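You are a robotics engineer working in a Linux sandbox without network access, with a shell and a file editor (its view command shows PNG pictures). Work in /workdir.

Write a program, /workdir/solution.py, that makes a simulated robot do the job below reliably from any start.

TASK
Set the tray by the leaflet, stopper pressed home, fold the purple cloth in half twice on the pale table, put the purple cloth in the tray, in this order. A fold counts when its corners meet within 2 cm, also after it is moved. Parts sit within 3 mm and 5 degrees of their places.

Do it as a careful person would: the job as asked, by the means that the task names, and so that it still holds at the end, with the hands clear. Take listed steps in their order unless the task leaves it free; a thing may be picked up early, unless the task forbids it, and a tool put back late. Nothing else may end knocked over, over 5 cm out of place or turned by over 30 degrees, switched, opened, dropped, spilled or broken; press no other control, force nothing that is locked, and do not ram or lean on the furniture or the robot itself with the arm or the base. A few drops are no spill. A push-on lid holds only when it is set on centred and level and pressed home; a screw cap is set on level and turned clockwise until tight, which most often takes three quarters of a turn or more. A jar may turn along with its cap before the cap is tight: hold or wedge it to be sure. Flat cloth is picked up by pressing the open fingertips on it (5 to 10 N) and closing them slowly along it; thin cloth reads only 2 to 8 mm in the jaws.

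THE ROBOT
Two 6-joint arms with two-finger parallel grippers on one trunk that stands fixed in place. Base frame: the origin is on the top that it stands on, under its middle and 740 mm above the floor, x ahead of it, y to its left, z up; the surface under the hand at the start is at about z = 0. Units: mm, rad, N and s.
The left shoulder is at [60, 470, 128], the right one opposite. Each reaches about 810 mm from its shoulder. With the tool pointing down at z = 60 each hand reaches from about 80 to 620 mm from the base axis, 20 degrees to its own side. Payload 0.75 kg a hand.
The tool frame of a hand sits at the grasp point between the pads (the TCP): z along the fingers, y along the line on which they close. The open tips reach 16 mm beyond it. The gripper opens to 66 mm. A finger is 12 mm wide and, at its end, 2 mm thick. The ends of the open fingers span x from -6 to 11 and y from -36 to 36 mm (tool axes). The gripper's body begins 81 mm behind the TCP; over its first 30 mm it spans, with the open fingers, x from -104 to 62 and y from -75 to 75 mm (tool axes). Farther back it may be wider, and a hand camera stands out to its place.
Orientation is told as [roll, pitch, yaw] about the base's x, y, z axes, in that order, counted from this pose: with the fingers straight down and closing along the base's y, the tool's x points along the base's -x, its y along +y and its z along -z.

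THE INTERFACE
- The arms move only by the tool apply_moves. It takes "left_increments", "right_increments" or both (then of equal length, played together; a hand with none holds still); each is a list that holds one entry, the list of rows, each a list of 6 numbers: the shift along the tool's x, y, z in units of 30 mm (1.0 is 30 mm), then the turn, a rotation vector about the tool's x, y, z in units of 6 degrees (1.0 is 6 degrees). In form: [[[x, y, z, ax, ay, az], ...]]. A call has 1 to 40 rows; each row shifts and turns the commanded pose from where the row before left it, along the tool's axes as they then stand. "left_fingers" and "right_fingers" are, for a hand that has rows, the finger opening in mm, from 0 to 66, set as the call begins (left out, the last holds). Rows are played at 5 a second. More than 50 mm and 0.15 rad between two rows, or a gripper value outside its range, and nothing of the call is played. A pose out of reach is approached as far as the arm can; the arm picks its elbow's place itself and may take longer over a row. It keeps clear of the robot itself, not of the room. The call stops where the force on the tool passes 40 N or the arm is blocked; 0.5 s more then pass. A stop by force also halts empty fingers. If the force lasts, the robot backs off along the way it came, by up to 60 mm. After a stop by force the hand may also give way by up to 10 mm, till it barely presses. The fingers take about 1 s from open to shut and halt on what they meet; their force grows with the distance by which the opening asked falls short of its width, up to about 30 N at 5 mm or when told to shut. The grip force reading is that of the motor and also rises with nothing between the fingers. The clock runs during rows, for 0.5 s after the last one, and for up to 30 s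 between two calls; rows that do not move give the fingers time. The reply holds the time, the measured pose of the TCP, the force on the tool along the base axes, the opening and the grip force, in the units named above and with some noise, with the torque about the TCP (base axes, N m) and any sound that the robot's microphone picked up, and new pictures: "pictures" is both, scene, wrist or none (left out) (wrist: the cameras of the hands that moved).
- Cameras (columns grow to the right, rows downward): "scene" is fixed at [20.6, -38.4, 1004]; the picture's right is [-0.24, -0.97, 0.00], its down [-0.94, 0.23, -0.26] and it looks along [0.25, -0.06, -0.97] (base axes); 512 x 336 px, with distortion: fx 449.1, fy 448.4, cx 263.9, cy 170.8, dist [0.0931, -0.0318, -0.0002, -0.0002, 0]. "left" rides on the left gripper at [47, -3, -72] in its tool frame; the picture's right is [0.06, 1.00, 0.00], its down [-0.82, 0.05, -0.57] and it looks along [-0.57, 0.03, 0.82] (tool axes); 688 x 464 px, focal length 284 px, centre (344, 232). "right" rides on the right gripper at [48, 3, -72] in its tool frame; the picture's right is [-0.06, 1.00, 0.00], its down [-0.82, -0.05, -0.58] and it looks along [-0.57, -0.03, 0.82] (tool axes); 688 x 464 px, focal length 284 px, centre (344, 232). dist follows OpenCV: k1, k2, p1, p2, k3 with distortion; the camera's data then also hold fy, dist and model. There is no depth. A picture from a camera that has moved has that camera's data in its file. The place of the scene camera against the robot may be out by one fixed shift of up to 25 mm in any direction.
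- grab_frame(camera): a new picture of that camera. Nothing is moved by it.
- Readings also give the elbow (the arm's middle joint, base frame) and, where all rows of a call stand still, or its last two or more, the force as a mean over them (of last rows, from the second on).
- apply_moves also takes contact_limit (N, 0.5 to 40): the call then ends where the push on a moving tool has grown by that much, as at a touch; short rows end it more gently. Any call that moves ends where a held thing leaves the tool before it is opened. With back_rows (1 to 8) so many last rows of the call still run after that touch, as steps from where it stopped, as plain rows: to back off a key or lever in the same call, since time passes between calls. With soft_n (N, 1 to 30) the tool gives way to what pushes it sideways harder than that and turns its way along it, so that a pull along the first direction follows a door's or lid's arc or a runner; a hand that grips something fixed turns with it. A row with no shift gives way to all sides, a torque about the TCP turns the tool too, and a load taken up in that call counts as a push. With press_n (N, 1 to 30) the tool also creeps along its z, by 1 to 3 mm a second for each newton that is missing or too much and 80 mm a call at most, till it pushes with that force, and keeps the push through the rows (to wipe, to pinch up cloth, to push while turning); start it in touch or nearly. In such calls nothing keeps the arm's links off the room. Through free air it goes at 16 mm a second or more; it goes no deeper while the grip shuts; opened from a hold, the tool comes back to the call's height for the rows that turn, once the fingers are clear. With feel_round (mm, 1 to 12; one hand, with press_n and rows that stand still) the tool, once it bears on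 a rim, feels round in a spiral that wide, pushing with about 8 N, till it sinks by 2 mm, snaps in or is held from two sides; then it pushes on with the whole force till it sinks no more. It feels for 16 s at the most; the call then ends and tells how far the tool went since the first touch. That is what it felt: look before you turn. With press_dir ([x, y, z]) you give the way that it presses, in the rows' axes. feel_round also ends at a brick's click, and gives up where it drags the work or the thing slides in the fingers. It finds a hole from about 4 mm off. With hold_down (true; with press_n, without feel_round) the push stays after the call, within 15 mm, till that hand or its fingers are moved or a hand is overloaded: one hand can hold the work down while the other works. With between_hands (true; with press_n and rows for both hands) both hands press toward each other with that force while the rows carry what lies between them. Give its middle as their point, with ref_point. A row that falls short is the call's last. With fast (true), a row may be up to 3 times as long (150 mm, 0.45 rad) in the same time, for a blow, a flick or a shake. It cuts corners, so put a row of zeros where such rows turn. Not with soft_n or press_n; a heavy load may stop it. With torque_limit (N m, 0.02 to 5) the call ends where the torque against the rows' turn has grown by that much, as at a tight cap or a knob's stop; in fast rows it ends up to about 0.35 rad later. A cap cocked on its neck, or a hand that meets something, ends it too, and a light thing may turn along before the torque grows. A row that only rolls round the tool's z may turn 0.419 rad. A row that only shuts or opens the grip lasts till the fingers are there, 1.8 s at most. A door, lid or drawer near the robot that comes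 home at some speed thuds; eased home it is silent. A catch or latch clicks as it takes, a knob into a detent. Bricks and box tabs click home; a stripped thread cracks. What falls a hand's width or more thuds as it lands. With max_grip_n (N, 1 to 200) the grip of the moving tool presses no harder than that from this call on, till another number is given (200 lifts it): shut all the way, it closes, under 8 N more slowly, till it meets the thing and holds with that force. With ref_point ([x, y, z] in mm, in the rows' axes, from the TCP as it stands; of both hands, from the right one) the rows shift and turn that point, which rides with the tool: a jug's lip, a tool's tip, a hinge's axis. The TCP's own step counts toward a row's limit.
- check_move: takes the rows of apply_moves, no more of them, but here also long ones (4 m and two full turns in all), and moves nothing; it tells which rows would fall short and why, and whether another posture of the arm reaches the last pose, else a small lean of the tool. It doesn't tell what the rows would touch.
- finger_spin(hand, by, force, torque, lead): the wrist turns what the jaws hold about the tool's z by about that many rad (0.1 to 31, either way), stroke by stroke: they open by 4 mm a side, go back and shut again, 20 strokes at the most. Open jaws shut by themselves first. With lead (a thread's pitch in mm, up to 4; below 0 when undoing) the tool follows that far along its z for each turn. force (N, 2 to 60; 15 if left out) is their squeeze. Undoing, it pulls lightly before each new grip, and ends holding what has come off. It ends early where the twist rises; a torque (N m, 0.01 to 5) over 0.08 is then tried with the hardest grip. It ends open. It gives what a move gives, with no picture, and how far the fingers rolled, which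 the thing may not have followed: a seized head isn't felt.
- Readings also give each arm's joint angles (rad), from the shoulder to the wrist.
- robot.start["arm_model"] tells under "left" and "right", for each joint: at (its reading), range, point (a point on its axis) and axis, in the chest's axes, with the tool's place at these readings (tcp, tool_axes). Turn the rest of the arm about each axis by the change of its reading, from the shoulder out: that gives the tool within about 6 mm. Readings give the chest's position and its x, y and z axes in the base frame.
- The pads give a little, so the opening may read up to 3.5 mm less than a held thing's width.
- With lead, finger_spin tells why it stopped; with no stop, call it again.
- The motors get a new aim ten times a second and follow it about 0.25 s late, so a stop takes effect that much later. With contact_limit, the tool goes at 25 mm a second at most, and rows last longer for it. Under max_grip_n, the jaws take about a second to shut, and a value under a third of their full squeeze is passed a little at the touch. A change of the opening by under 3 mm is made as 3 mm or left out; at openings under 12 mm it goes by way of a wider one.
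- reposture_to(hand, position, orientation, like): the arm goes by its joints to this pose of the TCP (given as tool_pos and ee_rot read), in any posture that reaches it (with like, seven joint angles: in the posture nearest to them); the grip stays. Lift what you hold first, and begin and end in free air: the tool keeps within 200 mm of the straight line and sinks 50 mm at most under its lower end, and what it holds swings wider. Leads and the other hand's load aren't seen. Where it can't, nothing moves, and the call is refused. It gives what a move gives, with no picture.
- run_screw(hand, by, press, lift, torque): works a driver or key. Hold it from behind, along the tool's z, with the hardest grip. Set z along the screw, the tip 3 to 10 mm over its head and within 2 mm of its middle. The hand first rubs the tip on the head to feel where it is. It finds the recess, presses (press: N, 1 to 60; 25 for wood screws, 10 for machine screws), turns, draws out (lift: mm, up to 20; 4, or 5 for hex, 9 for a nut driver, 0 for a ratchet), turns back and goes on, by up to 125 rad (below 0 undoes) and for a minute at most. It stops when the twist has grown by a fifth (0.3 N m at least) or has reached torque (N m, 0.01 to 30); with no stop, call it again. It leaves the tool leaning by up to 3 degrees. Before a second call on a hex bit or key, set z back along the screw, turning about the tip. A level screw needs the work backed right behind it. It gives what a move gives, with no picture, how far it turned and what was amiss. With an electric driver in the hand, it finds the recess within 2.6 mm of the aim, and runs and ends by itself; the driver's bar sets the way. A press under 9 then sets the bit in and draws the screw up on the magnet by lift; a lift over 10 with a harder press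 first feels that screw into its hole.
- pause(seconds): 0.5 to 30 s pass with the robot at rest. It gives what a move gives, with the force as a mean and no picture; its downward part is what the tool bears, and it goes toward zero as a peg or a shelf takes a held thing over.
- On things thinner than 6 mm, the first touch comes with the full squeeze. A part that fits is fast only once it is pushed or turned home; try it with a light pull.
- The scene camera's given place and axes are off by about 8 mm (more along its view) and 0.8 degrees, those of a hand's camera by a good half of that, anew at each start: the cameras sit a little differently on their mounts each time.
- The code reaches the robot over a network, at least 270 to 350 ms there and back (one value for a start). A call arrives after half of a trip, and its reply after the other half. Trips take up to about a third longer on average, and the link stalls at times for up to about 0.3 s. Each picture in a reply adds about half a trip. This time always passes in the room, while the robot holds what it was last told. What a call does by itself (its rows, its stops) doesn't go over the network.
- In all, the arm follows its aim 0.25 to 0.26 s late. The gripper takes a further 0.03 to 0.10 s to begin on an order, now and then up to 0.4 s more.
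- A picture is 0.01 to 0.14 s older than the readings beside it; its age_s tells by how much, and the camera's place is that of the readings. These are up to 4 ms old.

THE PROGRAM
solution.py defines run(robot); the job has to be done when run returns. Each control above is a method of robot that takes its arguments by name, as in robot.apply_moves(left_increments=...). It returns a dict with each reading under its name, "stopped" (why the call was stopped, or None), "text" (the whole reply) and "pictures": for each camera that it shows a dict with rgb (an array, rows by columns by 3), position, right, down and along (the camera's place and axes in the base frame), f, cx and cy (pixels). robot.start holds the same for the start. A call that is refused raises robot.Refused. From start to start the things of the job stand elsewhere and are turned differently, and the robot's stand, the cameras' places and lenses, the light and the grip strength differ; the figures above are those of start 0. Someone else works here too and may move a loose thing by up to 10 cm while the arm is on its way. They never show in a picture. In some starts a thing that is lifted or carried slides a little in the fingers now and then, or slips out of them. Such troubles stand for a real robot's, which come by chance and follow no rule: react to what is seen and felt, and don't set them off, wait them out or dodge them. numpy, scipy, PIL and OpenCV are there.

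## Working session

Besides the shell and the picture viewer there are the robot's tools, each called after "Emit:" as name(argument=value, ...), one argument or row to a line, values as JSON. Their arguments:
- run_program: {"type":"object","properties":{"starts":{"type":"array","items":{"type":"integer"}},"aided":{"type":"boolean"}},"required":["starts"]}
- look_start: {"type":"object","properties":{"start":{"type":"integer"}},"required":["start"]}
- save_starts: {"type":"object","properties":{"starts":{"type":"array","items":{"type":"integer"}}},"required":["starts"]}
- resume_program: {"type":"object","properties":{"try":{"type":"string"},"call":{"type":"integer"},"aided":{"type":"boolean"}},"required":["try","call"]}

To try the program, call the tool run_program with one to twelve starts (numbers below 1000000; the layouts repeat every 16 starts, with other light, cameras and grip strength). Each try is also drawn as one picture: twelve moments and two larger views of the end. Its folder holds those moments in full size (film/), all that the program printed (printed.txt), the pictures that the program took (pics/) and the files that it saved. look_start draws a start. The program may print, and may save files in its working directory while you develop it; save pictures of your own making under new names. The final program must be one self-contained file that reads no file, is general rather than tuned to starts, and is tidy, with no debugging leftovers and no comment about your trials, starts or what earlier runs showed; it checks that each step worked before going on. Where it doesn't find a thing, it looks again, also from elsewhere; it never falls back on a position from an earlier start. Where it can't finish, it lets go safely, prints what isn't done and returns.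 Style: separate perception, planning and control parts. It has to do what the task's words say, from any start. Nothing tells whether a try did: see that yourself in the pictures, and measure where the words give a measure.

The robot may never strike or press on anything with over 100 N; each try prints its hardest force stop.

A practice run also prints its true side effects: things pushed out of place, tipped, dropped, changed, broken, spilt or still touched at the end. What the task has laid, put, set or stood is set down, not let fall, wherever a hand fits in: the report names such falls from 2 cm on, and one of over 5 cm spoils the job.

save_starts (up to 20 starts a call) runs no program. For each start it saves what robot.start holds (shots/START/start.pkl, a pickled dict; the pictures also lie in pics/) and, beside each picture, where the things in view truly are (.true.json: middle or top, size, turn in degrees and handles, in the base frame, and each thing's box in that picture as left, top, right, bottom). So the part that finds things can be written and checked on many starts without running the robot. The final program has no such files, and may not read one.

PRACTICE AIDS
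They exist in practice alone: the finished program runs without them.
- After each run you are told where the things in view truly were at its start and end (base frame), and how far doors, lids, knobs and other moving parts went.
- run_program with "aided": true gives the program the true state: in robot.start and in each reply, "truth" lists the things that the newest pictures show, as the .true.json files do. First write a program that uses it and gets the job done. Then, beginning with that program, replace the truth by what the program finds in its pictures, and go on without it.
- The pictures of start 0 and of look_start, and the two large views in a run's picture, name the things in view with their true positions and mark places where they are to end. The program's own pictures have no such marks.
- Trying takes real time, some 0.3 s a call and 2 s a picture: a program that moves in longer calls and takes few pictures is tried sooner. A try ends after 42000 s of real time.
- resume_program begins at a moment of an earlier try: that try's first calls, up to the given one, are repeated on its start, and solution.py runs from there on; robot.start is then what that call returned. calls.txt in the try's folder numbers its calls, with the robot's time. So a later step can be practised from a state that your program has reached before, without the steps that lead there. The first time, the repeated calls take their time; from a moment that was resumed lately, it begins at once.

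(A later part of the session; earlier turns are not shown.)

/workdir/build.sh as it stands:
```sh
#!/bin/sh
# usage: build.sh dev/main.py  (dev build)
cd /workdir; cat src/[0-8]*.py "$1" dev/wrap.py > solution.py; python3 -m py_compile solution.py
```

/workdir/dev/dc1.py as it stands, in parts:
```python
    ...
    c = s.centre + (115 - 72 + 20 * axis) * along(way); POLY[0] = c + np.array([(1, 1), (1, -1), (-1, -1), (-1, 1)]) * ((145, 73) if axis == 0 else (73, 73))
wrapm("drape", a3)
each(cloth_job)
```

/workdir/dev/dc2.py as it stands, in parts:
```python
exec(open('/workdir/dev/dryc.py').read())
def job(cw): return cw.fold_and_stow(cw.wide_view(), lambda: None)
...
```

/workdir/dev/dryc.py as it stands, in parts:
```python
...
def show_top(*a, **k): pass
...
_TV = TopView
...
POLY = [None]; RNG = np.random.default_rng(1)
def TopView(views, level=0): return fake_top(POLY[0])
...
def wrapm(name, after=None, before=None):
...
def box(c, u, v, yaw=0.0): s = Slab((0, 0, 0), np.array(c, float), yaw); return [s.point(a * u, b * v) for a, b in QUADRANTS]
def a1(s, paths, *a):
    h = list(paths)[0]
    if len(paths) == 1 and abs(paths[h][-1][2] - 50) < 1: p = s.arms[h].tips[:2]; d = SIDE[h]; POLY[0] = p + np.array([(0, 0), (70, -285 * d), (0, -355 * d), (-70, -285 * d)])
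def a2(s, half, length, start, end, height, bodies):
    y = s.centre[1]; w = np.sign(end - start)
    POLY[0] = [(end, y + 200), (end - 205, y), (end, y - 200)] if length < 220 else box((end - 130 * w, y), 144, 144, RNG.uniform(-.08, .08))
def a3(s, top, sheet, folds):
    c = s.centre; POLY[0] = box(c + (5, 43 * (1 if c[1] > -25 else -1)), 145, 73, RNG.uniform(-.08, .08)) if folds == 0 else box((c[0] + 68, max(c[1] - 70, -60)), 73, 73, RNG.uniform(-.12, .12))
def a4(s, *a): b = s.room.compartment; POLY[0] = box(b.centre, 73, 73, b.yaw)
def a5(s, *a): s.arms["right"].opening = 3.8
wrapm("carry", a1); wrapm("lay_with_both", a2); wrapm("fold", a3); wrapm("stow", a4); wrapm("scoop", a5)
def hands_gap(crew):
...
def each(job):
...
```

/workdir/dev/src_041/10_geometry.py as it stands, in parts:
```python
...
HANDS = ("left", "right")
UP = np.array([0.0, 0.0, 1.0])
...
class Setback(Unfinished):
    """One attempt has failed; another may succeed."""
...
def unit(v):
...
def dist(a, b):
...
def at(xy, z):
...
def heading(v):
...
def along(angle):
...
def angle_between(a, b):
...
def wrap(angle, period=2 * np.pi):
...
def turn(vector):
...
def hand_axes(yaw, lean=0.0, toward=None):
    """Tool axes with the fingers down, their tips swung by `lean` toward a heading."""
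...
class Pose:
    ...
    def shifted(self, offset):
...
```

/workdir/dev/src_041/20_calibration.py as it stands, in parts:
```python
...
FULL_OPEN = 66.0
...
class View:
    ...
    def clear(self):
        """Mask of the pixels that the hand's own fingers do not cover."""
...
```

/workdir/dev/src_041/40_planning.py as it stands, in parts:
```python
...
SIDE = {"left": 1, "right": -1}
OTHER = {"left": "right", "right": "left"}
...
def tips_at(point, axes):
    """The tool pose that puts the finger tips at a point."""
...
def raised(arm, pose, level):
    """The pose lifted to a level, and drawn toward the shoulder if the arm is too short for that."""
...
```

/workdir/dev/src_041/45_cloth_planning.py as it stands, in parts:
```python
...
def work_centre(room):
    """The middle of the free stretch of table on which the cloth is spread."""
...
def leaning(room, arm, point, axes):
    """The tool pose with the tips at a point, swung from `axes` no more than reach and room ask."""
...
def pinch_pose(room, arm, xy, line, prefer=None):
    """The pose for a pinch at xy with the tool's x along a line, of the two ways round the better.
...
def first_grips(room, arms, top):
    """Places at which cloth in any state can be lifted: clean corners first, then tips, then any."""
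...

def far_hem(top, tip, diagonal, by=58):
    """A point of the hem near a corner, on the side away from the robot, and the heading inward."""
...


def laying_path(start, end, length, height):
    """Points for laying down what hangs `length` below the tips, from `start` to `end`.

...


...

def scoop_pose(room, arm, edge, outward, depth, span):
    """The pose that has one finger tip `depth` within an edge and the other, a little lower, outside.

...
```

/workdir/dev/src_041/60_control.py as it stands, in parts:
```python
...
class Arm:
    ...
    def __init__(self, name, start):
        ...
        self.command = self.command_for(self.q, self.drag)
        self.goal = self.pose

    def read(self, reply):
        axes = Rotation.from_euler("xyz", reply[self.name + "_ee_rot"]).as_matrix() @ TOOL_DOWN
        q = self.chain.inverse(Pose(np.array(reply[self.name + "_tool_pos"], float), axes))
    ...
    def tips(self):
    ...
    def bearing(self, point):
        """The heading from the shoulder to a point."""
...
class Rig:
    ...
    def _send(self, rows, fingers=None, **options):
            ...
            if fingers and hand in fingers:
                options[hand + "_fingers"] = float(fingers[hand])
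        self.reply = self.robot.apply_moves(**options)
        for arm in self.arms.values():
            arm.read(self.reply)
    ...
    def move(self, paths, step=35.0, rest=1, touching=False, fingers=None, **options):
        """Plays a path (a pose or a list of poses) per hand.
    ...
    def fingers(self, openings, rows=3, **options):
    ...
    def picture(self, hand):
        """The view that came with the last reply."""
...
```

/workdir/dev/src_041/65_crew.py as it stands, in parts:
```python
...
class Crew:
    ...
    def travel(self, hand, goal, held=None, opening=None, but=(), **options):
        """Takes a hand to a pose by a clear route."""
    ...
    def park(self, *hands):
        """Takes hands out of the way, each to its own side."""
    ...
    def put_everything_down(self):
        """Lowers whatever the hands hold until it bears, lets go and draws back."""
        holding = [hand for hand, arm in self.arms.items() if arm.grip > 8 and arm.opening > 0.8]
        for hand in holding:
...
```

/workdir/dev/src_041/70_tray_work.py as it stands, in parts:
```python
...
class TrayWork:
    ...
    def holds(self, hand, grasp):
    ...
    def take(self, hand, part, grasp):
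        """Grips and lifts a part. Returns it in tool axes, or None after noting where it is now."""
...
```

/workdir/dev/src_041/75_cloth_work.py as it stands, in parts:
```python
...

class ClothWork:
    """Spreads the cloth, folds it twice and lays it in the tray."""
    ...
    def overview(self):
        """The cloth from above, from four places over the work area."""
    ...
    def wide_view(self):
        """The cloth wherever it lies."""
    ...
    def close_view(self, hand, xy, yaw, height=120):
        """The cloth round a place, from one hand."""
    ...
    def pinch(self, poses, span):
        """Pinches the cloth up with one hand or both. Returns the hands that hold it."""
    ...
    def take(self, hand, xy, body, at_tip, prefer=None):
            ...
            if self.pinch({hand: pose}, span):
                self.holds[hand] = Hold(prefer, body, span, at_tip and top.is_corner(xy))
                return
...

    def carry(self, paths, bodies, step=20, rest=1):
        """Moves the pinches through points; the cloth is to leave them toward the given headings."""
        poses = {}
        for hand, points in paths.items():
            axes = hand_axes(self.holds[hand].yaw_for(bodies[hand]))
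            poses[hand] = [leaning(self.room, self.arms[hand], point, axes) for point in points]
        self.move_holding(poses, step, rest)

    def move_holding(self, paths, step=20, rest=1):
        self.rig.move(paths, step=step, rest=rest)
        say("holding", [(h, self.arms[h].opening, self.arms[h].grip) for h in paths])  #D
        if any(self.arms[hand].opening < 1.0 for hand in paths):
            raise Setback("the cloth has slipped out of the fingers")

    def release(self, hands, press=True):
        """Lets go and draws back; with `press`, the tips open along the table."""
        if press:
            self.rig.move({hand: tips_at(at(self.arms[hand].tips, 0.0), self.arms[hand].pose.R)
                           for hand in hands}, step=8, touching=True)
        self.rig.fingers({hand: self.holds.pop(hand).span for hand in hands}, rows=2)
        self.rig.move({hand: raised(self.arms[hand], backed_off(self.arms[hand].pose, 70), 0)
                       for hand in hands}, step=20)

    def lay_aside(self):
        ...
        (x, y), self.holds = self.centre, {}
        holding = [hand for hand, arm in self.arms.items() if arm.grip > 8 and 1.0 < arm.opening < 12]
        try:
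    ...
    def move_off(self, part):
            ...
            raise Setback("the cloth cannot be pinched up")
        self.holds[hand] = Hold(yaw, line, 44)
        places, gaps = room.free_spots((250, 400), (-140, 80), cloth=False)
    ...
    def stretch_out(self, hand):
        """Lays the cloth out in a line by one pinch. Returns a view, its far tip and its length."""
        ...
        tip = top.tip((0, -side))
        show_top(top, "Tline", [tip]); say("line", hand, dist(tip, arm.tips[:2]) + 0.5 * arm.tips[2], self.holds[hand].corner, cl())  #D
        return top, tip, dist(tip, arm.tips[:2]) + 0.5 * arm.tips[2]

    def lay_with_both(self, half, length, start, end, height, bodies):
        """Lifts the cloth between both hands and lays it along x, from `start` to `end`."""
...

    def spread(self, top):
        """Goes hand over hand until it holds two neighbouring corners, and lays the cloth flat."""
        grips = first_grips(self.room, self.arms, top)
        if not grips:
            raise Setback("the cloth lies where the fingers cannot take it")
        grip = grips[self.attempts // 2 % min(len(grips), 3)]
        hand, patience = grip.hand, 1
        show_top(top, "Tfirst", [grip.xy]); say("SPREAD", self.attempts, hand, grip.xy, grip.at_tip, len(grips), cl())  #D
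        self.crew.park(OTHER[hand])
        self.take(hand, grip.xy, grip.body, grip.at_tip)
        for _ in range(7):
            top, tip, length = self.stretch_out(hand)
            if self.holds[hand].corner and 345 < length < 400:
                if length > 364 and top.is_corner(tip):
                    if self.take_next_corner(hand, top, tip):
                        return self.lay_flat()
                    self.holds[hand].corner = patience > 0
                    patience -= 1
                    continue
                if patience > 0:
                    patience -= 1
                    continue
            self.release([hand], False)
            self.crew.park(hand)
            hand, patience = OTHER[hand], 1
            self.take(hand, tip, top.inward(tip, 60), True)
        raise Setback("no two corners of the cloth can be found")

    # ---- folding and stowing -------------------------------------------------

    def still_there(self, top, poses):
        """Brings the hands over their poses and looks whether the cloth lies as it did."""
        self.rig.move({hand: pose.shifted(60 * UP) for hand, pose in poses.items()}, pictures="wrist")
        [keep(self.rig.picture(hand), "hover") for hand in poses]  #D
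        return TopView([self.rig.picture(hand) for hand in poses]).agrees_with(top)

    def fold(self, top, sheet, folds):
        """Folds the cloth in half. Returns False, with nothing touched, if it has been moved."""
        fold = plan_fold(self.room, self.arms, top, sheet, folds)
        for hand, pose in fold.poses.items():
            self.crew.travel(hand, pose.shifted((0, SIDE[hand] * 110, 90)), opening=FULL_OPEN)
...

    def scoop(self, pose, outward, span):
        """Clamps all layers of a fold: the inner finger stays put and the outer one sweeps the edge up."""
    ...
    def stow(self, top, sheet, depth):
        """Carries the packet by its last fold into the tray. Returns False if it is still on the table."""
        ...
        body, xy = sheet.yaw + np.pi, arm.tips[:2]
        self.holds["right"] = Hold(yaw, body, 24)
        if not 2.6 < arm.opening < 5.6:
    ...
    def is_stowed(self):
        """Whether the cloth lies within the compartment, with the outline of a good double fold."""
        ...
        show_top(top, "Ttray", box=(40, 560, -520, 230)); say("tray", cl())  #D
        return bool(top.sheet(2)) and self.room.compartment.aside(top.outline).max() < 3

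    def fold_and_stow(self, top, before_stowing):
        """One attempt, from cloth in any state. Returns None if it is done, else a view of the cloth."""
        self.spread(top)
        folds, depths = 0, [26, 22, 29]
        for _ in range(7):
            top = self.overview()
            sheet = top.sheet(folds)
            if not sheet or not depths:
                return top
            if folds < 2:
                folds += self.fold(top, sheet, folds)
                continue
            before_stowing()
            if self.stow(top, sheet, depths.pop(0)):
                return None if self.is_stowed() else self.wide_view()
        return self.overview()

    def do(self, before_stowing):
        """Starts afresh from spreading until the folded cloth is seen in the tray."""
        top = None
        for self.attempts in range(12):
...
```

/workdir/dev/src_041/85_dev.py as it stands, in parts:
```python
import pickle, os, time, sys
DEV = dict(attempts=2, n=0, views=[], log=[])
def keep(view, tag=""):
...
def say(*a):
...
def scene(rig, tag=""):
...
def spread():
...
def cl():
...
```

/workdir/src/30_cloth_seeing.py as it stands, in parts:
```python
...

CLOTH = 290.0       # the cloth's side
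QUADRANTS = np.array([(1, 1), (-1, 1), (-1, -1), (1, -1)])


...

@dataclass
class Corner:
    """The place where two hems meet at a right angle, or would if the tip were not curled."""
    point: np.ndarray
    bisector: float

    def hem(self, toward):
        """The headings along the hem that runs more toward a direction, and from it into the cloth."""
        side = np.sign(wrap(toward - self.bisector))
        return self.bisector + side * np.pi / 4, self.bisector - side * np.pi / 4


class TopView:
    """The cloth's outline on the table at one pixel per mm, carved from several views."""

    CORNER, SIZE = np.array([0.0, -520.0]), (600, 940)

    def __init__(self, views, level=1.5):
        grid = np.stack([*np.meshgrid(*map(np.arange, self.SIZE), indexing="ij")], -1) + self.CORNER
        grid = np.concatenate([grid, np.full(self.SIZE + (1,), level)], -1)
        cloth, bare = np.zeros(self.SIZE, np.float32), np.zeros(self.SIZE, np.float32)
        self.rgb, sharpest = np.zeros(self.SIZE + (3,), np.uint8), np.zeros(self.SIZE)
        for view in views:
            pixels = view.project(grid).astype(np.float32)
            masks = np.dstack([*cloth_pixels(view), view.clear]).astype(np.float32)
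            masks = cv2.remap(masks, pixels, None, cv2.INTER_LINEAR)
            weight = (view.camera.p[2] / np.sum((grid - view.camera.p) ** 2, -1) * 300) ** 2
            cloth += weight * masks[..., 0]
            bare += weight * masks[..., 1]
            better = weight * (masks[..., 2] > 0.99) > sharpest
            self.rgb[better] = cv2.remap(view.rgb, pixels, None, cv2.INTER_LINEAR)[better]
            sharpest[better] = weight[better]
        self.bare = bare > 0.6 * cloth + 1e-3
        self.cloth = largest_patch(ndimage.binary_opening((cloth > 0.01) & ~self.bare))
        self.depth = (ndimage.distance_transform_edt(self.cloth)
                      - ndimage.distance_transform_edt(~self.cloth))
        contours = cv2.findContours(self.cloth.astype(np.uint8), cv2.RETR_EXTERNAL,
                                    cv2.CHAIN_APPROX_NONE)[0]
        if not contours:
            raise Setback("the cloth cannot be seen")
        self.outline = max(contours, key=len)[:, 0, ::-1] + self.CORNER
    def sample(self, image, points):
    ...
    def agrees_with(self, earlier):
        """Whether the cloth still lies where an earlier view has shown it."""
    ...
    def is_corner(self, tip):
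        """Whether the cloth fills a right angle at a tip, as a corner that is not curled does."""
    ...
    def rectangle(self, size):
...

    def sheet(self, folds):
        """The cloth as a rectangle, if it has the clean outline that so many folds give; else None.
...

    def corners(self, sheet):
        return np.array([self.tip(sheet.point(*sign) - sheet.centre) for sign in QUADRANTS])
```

View /workdir/v/a.png

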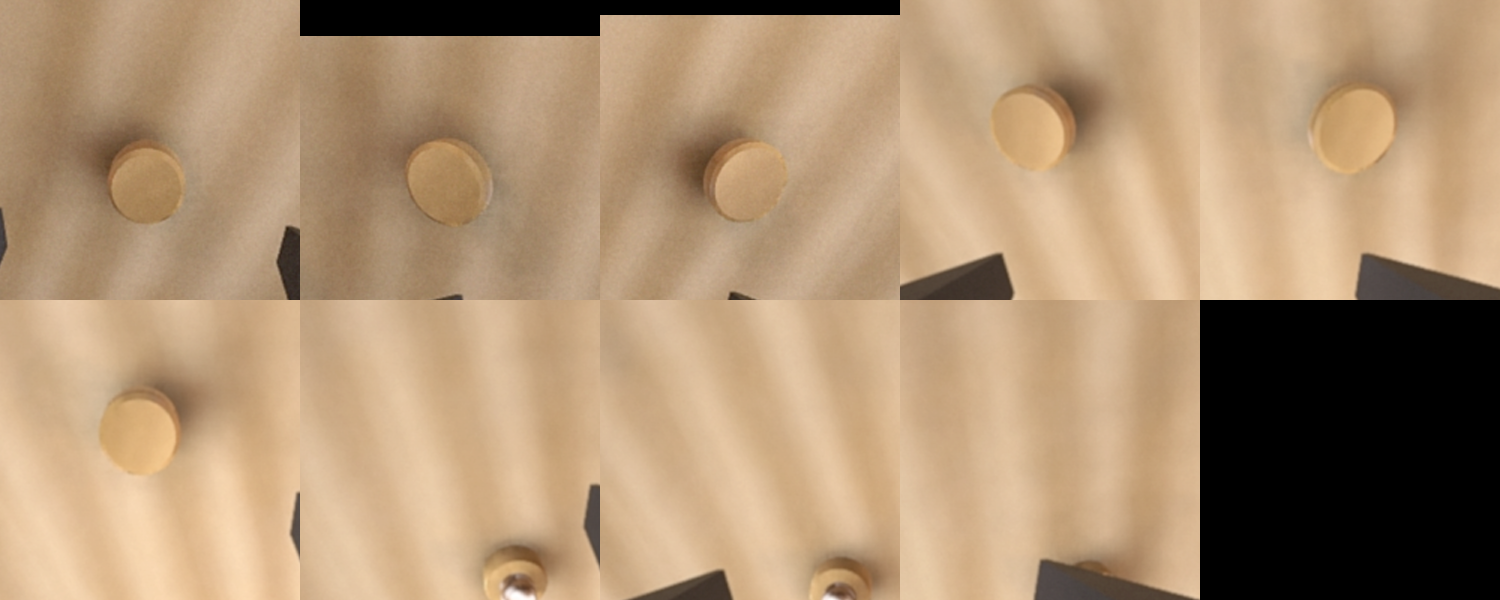

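```bash
cd /workdir && python3 - <<'E'
import re
def sub(path, a, b):
    s=open(path).read(); assert s.count(a)==1,(path,a,s.count(a)); open(path,'w').write(s.replace(a,b))
def cut(path, a, b, new):
    s=open(path).read(); i=s.index(a); j=s.index(b,i); open(path,'w').write(s[:i]+new+s[j:])
open('dev/ed.py','w').write('''def sub(path, a, b):
    s=open(path).read(); assert s.count(a)==1,(path,a,s.count(a)); open(path,'w').write(s.replace(a,b))
def cut(path, a, b, new):
    s=open(path).read(); i=s.index(a); j=s.index(b,i); open(path,'w').write(s[:i]+new+s[j:])
SEE,PLAN,WORK,CTRL,CREW,TRAY=['/workdir/src/'+f+'.py' for f in '30_cloth_seeing 45_cloth_planning 75_cloth_work 60_control 65_crew 70_tray_work'.split()]
''')
exec(open('dev/ed.py').read())
sub(CTRL,'''        self.goal = self.pose

''','''        self.goal = self.pose
        self.shut = False

''')
sub(CTRL,'''                options[hand + "_fingers"] = float(fingers[hand])
''','''                options[hand + "_fingers"] = float(fingers[hand])
                self.arms[hand].shut = fingers[hand] == 0
''')
sub(CREW,"if arm.grip > 8 and arm.opening > 0.8]","if arm.shut and arm.opening > 0.6]")
sub(WORK,"if arm.grip > 8 and 1.0 < arm.opening < 12]","if arm.shut and 0.6 < arm.opening < 14]")

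sub(SEE,'''CLOTH = 290.0       # the cloth's side
''','''CLOTH = 290.0       # the cloth's side
FLAP = 48.0         # the strip that is doubled over while the cloth hangs open between the hands
''')
cut(SEE,'    def sheet(self, folds):','    def corners(self, sheet):','''    def flaws(self, sheet):
        """How far the cloth falls short of a rectangle's corners, and misses points along its sides."""
        corners = np.array([sheet.point(*(sign * sheet.size[:2] / 2)) for sign in QUADRANTS])
        sides = np.linspace(corners, np.roll(corners, -1, 0), 21)[3:-3]
        return -self.sample(self.depth, corners), np.abs(self.sample(self.depth, sides.reshape(-1, 2))).reshape(-1, 4).T

    def opened(self):
        """The cloth as a rectangle if it lies more or less open, else None.

        Also returns whether its outline is clean, but for the far side, where a flap may lie.
        """
        sheet = self.rectangle(np.array([len(self.spots) / CLOTH, CLOTH]))
        corners, (left, near, right, _) = self.flaws(sheet)
        say("opened", sheet.centre, np.array(sheet.size[:2]), np.degrees(sheet.yaw), sheet.support, corners, left[3:].max(), near.max(), right[:-3].max())  #D
        clean = (corners[1:3].max() < 9.5 and max(*left[3:], *near, *right[:-3]) < 7.5
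                 and -9 < sheet.size[1] - CLOTH < 12)
        return sheet if sheet.size[0] > 195 and abs(sheet.size[1] - CLOTH) < 18 and sheet.support > 0.4 else None, clean

    def folded(self, folds):
        """The cloth as a rectangle, if it has the clean outline that so many folds give; else None.

        Layers that miss each other make a folded side too long, by half of what they miss.
        """
        halved = np.array([folds > 1, True])
        size = CLOTH / (1 + halved)
        sheet = self.rectangle(size)
        (corners, sides), excess = self.flaws(sheet), sheet.size[:2] - size
        say("sheet", folds, sheet.centre, excess, np.degrees(sheet.yaw), sheet.support, corners, sides.max(1), spread())  #D
        clean = corners.max() < 9.5 and sides.max() < 7.5
        return sheet if clean and np.all((-9 < excess) & (excess < np.where(halved, 9, 12))) else None

''')

cut(PLAN,'def far_hem(','def laying_path(','''def hem_grip(top, corner, toward):
    """The place for a flap's crease on one hem of a corner, and the heading from it into the cloth.

    None if that hem does not lie straight.
    """
    way, inward = corner.hem(toward)
    line = corner.point + (FLAP + np.arange(-20, 21, 4))[:, None] * along(way)
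    say("hem", top.sample(top.depth, line), top.sample(top.depth, [corner.point]))  #D
    if np.abs(top.sample(top.depth, line)).max() > 8:
        return None
    return corner.point + FLAP * along(way), inward


''')
cut(PLAN,'@dataclass\nclass Fold:','def scoop_pose(','''@dataclass
class Drape:
    """Both hands lift a crease by its ends, and lay what hangs from it down from `start` to `end`."""
    start: np.ndarray
    end: np.ndarray
    length: float       # of what hangs below the finger tips
    across: float       # heading from the right hand to the left while they lay

    def stations(self, middle, across):
        """The crease's middle and heading on the way up from where it lies, and on the way down."""
        lays = laying_path(self.start, self.end, self.length, 8)
        lays.append(at(self.end + 18 * unit(self.end - self.start), 6))
        points = np.linspace(at(middle, self.length + 45), lays[0], 7)
        headings = across + np.linspace(0, wrap(self.across - across), 7)
        return [(at(middle, 60), across), *zip(points, headings)], [(point, self.across) for point in lays[1:]]


def closed_side(room):
    """The side toward which the first fold is laid."""
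    return "left" if work_centre(room)[1] > -25 else "right"


def plan_drape(room, folds):
    """How the cloth is laid that is to have so many folds.

    Open, it is laid ahead; then to one side; then ahead, within easy reach of the right arm.
    """
    centre, side = work_centre(room), SIDE[closed_side(room)]
    if folds == 0:
        return Drape(np.array([85, centre[1]]), centre + (105, 0), CLOTH - 40, np.pi / 2)
    if folds == 1:
        return Drape(centre - (0, 100 * side), centre + (0, 95 * side), CLOTH / 2 - 15, np.pi * (side < 0))
    start, end = (np.array([centre[0] + x, max(centre[1] - 70, -60)]) for x in (-60, 120))
    return Drape(start, end, CLOTH / 2 - 15, np.pi / 2)


def crease_ends(room, top, sheet, folds):
    """Where the hands pinch the crease that gives so many folds; for none, that of a flap."""
    ahead = (FLAP, CLOTH / 2, sheet.size[0] / 2)[folds] - sheet.size[0] / 2
    ends = {}
    for hand, side in SIDE.items():
        outward = along(sheet.yaw + side * np.pi / 2)
        inset = 10 if folds < 2 else 15 if hand == closed_side(room) else 21
        ends[hand] = top.edge(sheet.point(ahead, 0), outward) - inset * outward
    show_top(top, "Tends", list(ends.values()))  #D
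    return ends


def crease_poses(room, arms, ends):
    """Poses for pinching both ends of a crease. Hands that are close together lean apart."""
    poses = {}
    for hand, xy in ends.items():
        inward = heading(ends[OTHER[hand]] - xy)
        if dist(*ends.values()) > 200:
            poses[hand] = pinch_pose(room, arms[hand], xy, inward, inward)[0]
        else:
            twist = wrap(inward + np.pi - arms[hand].bearing(xy - (45, 0)))
            yaw = inward + np.pi - twist + np.clip(twist, -2.85, 2.85)
            poses[hand] = tips_at(at(xy, 0), hand_axes(yaw, 0.3, yaw + np.pi))
    return poses


''')

cut(WORK,'@dataclass\nclass Hold:','class ClothWork:','''@dataclass
class Hold:
    """A hand's pinch on the cloth."""
    axes: np.ndarray    # of the hand when it pinched
    body: float         # heading from the pinch into the cloth at that time
    span: float         # the opening for letting go

    def axes_for(self, body):
        """The hand's axes at which the cloth leaves the pinch toward a heading."""
        return turn((body - self.body) * UP) @ self.axes


''')
sub(WORK,"Hold(prefer, body, span, at_tip and top.is_corner(xy))","Hold(hand_axes(prefer), body, span)")
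sub(WORK,"Hold(yaw, line, 44)","Hold(hand_axes(yaw), line, 44)")
sub(WORK,"Hold(yaw, body, 24)","Hold(hand_axes(yaw), body, 24)")
cut(WORK,'    def carry(self','    def release(','''    def carry(self, paths, bodies, step=20, rest=1):
        """Moves the pinches through points; the cloth is to leave them toward the given headings."""
        self.rig.move({hand: [leaning(self.room, self.arms[hand], point, self.holds[hand].axes_for(body))
                              for point, body in zip(points, np.broadcast_to(bodies[hand], len(points)))]
                       for hand, points in paths.items()}, step=step, rest=rest)
        say("holding", [(h, self.arms[h].opening, self.arms[h].grip) for h in paths])  #D
        if any(self.arms[hand].opening < 1.0 for hand in paths):
            raise Setback("the cloth has slipped out of the fingers")

    def drape(self, folds, width):
        """Lifts the crease that the hands hold `width` apart, lays the cloth down by it and lets go."""
        left, right = (self.arms[hand].tips[:2] for hand in HANDS)
        lifts, lays = plan_drape(self.room, folds).stations((left + right) / 2, heading(left - right))
        for stations, step, rest in ((lifts, 20, 5), (lays, 15, 1)):
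            self.carry({hand: [point + at(side * width / 2 * along(across), 0) for point, across in stations]
                        for hand, side in SIDE.items()},
                       {hand: [across + np.pi * (side > 0) for _, across in stations]
                        for hand, side in SIDE.items()}, step, rest)
            say("hung" if rest > 1 else "laid", folds, self.arms["left"].tips, cl()); rest > 1 and scene(self.rig, "hung")  #D
        self.release(HANDS)

''')
sub(WORK,", self.holds[hand].corner, cl())",", cl())")
cut(WORK,'    def lay_with_both(','    def spread(self, top)','''    def take_second_hem(self, hand):
        """With the cloth held near two opposite corners, one hand changes to a corner between them.

        Laid down by both pinches, the cloth trails that corner. Returns whether the hand has it.
        """
        other, side, (x, y) = OTHER[hand], SIDE[hand], self.centre
        half = dist(self.arms[hand].tips, self.arms[other].tips) / 2
        lanes, bodies = {hand: y + side * half, other: y - side * half}, {hand: -side * 1.9, other: side * 2.4}
        self.carry({name: [at((x, lane), 260)] for name, lane in lanes.items()}, bodies, 25, 4)
        self.carry({name: laying_path(np.array([115, lanes[name]]), np.array([x + 130, lanes[name]]), 210, height)
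                    for name, height in ((hand, 20), (other, 42))}, bodies)
        self.release([hand], False)
        top = self.close_view(hand, np.array([x - 70, y + side * 15]), -side * 0.6, 200)
        corner = top.corner(top.tip((-1, 0)))
        grip = hem_grip(top, corner, side * np.pi / 2)
        show_top(top, "Tpair", [corner.point]); say("pair", dist(corner.point, self.arms[other].tips[:2]), cl())  #D
        if not (grip and 250 < dist(corner.point, self.arms[other].tips[:2]) < 310):
            return False
        self.take(hand, *grip, False, grip[1])
        return True

''')
cut(WORK,'    def spread(self, top)','    def scoop(','''    def spread(self, top):
        """Goes hand over hand until it holds a crease along one hem, and lays the cloth open by it."""
        grips = first_grips(self.room, self.arms, top)
        if not grips:
            raise Setback("the cloth lies where the fingers cannot take it")
        first = grips[self.attempts // 2 % min(len(grips), 3)]
        hand = first.hand
        show_top(top, "Tfirst", [first.xy]); say("SPREAD", self.attempts, hand, first.xy, first.at_tip, len(grips), cl())  #D
        self.crew.park(OTHER[hand])
        self.take(hand, first.xy, first.body, first.at_tip)
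        for _ in range(8):
            top, tip, length = self.stretch_out(hand)
            grip = length > 330 and hem_grip(top, top.corner(tip), 0.0)
            if grip:
                self.take(OTHER[hand], *grip, False, grip[1])
                if self.take_second_hem(hand):
                    return self.drape(0, CLOTH - 26)
            else:
                self.release([hand], False)
                self.crew.park(hand)
                self.take(OTHER[hand], tip, top.inward(tip, 60), True)
            hand = OTHER[hand]
        raise Setback("no two corners of the cloth can be found")

    # ---- folding and stowing -------------------------------------------------

    def still_there(self, top, poses):
        """Brings the hands over their poses and looks whether the cloth lies as it did."""
        self.rig.move({hand: pose.shifted(60 * UP) for hand, pose in poses.items()}, pictures="wrist")
        [keep(self.rig.picture(hand), "hover") for hand in poses]  #D
        return TopView([self.rig.picture(hand) for hand in poses]).agrees_with(top)

    def fold(self, top, sheet, folds):
        """Lays the cloth anew so that it has so many folds; with none, it is turned over.

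        Returns False if it has been left lying, because it was moved or a pinch has failed.
        """
        ends = crease_ends(self.room, top, sheet, folds)
        poses, span = crease_poses(self.room, self.arms, ends), 44 if folds < 2 else 50
        for hand, pose in poses.items():
            self.crew.travel(hand, pose.shifted((0, SIDE[hand] * 110, 90)), opening=FULL_OPEN)
        if self.still_there(top, poses):
            for _ in range(3):
                empty = {hand: pose for hand, pose in poses.items() if hand not in self.holds}
                for hand in self.pinch(empty, span) if empty else []:
                    self.holds[hand] = Hold(poses[hand].R, heading(ends[OTHER[hand]] - ends[hand]), span)
        taken = len(self.holds) == 2
        if taken:
            self.drape(folds, dist(*ends.values()) - 2)
        elif self.holds:
            self.release(list(self.holds))
        self.rig.move({hand: raised(arm, arm.pose.shifted((0, SIDE[hand] * 100, 0)), 130)
                       for hand, arm in self.arms.items()})
        return taken

''')
sub(WORK,"bool(top.sheet(2))","bool(top.folded(2))")
cut(WORK,'        folds, depths = 0, [26, 22, 29]','    def do(self','''        folds, depths = 0, [26, 22, 29]
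        for _ in range(7):
            top = self.overview()
            sheet, clean = (top.folded(folds), True) if folds else top.opened()
            if not sheet or not depths:
                return top
            if not clean:
                self.fold(top, sheet, 0)
            elif folds < 2:
                folds += self.fold(top, sheet, folds + 1)
            else:
                before_stowing()
                if self.stow(top, sheet, depths.pop(0)):
                    return None if self.is_stowed() else self.wide_view()
        return self.overview()

''')
E
sed -i 's/attempts=2/attempts=1/' src/85_dev.py
python3 - <<'E'
exec(open('/workdir/dev/ed.py').read()); D='/workdir/dev/dryc.py'
cut(D,'def a1(','def a4(','''def a1(s, paths, *a):
    h = list(paths)[0]; y = s.centre[1]
    if len(paths) == 1 and abs(paths[h][-1][2] - 50) < 1: p = s.arms[h].tips[:2]; d = SIDE[h]; POLY[0] = p + np.array([(0, 0), (70, -285 * d), (0, -355 * d), (-70, -285 * d)])
    if len(paths) == 2 and abs(paths[h][-1][2] - 20) < 1: e = paths[h][-1][0]; POLY[0] = [(e, y + 215), (e - 215, y), (e, y - 215)]
_TV.weave = lambda s, *a: np.pi / 4 + RNG.uniform(-.05, .05)
def a3(s, folds, width):
    d = plan_drape(s.room, folds); u = unit(d.end - d.start); n = (120, 73, 73)[folds]
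    POLY[0] = box(d.end + (30 - n) * u, *((120, 145), (145, 73), (73, 73))[folds], RNG.uniform(-.08, .08))
''')
sub(D,'wrapm("lay_with_both", a2); wrapm("fold", a3)','wrapm("drape", a3)')
E
./build.sh src/90_main.py && time python3 dev/dc2.py "range(16)" q
```

```text
0 ok None [275. -35.] 1522 [20, 5] [['fold', 'drape', 'carry', ('left', 'pole', array([141.,  65., 138.]))], ['stow', 'release', 'fingers', ('right', 'tray', array([ 403., -326.,   17.]))]]
1 ok None [275.  -5.] 1535 [22, 5] [['stow', 'release', 'fingers', ('right', 'tray', array([ 430., -316.,   17.]))]]
2 ok None [275.  -5.] 1533 [22, 5] [['stow', 'release', 'fingers', ('right', 'tray', array([ 391., -312.,   17.]))]]
3 ok None [275. -10.] 1528 [23, 5] [['stow', 'release', 'fingers', ('right', 'tray', array([ 425., -319.,   17.]))]]
4 ok None [275. -50.] 1527 [22, 5] [['stow', 'release', 'fingers', ('right', 'tray', array([ 365., -344.,   17.]))]]
5 ok None [275. -55.] 1530 [23, 4] [['stow', 'release', 'fingers', ('right', 'tray', array([ 447., -393.,   17.]))]]
6 ok None [275.   5.] 1532 [22, 5] [['stow', 'release', 'fingers', ('right', 'tray', array([ 372., -300.,   17.]))]]
7 ok None [275.  20.] 1526 [22, 5] [['stow', 'release', 'fingers', ('right', 'tray', array([ 352., -274.,   17.]))]]
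8 ok None [275.   0.] 1531 [22, 4] [['stow', 'release', 'fingers', ('right', 'tray', array([ 417., -344.,   16.]))]]
9 ok None [275.  20.] 1535 [22, 5] [['stow', 'release', 'fingers', ('right', 'tray', array([ 385., -274.,   17.]))]]
10 ok None [275. -10.] 1533 [22, 5] [['stow', 'release', 'fingers', ('right', 'tray', array([ 418., -298.,   17.]))]]
11 ok None [275.  10.] 1527 [22, 4] [['stow', 'release', 'fingers', ('right', 'tray', array([ 415., -304.,   17.]))]]
12 ok None [275. -60.] 1542 [22, 5] [['stow', 'release', 'fingers', ('right', 'tray', array([ 413., -341.,   17.]))]]
13 ok None [275.   0.] 1533 [22, 5] [['stow', 'release', 'fingers', ('right', 'tray', array([ 418., -333.,   17.]))]]
14 ok None [270.6 -10. ] 1525 [23, 5] [['stow', 'release', 'fingers', ('right', 'tray', array([ 393., -309.,   17.]))]]
15 ok None [275. -10.] 1525 [22, 5] [['stow', 'release', 'fingers', ('right', 'tray', array([ 380., -303.,   17.]))]]
real	1m0.526s
user	1m0.274s
sys	0m0.452s
```

```bash
cd /workdir && cat > dev/dc3.py <<'E'
exec(open('/workdir/dev/dryc.py').read())
_l=leaning; L=[]
def leaning(room,arm,point,axes):
    p=_l(room,arm,point,axes); L.append((arm.name[0],round(angle_between(p.R[:,2],axes[:,2]),2))); return p
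def b(s,*a): L.clear()
def a(s,paths,*a):
    if len(paths)==2: print(' ',*[h+str([v for n,v in L if n==h]).replace('0.0,','0,').replace(' ','') for h in 'lr'])
wrapm("carry",a,b)
def job(cw): return cw.fold_and_stow(cw.wide_view(), lambda: None)
each(job)
E
python3 dev/dc3.py "[7,12,14]" q
```

```text
  l[0.0] r[0.0]
  l[0,0,0,0,0,0,0,0.0] r[0,0,0,0,0,0,0,0.0]
  l[0,0,0,0,0,0,0,0.0] r[0,0.1,0,0,0,0,0,0.0]
  l[0,0,0,0,0,0,0,0.0] r[0,0,0,0,0,0,0,0.0]
  l[0,0,0,0,0,0.15,0.3,0.45] r[0,0,0,0,0,0,0,0.0]
  l[0.45,0,0,0,0,0,0,0.0] r[0,0,0,0,0,0,0,0.1]
  l[0,0,0,0,0,0,0,0.0] r[0,0,0,0,0,0,0,0.0]
  l[0,0,0,0,0,0,0,0.0] r[0,0,0,0,0,0,0,0.0]
7 ok None [275.  20.] 1529 [21, 5] [['fold', 'drape', 'carry', ('right', 'pole', array([141., -80., 138.]))], ['stow', 'release', 'fingers', ('right', 'tray', array([ 352., -274.,   17.]))]]
  l[0.0] r[0.0]
  l[0,0,0,0,0,0,0,0.0] r[0.05,0.05,0,0,0,0,0,0.0]
  l[0,0.3,0.2,0.05,0,0,0.1,0.1] r[0,0,0,0,0,0,0,0.0]
  l[0.1,0,0,0,0,0,0,0.0] r[0,0,0,0,0,0,0,0.0]
  l[0,0,0,0,0,0,0,0.0] r[0,0,0,0,0,0,0.15,0.35]
  l[0,0,0,0,0.05,0.1,0.2,0.3] r[0.3,0,0,0,0,0,0,0.0]
  l[0,0,0,0,0,0,0,0.0] r[0,0,0,0,0,0,0,0.0]
  l[0,0,0,0,0,0,0,0.0] r[0,0,0,0,0,0,0,0.0]
12 ok None [275. -60.] 1540 [23, 5] [['stow', 'release', 'fingers', ('right', 'tray', array([ 413., -341.,   17.]))]]
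  l[0.0] r[0.0]
  l[0,0,0,0,0,0,0,0.0] r[0,0,0,0,0,0,0,0.0]
  l[0,0.1,0,0,0,0,0,0.0] r[0,0,0,0,0,0,0,0.0]
  l[0,0,0,0,0,0,0,0.0] r[0,0,0,0,0,0,0,0.0]
  l[0,0,0,0,0.05,0.2,0.4,0.6] r[0,0,0,0,0,0,0,0.0]
  l[0.55,0.1,0,0,0,0,0,0.0] r[0,0,0,0,0,0,0,0.0]
  l[0,0,0,0,0,0,0,0.0] r[0,0,0,0,0,0,0,0.0]
  l[0,0,0,0,0,0,0,0.0] r[0,0,0,0,0,0,0,0.05]
14 ok None [270.6 -10. ] 1528 [23, 5] [['stow', 'release', 'fingers', ('right', 'tray', array([ 393., -309.,   17.]))]]
```

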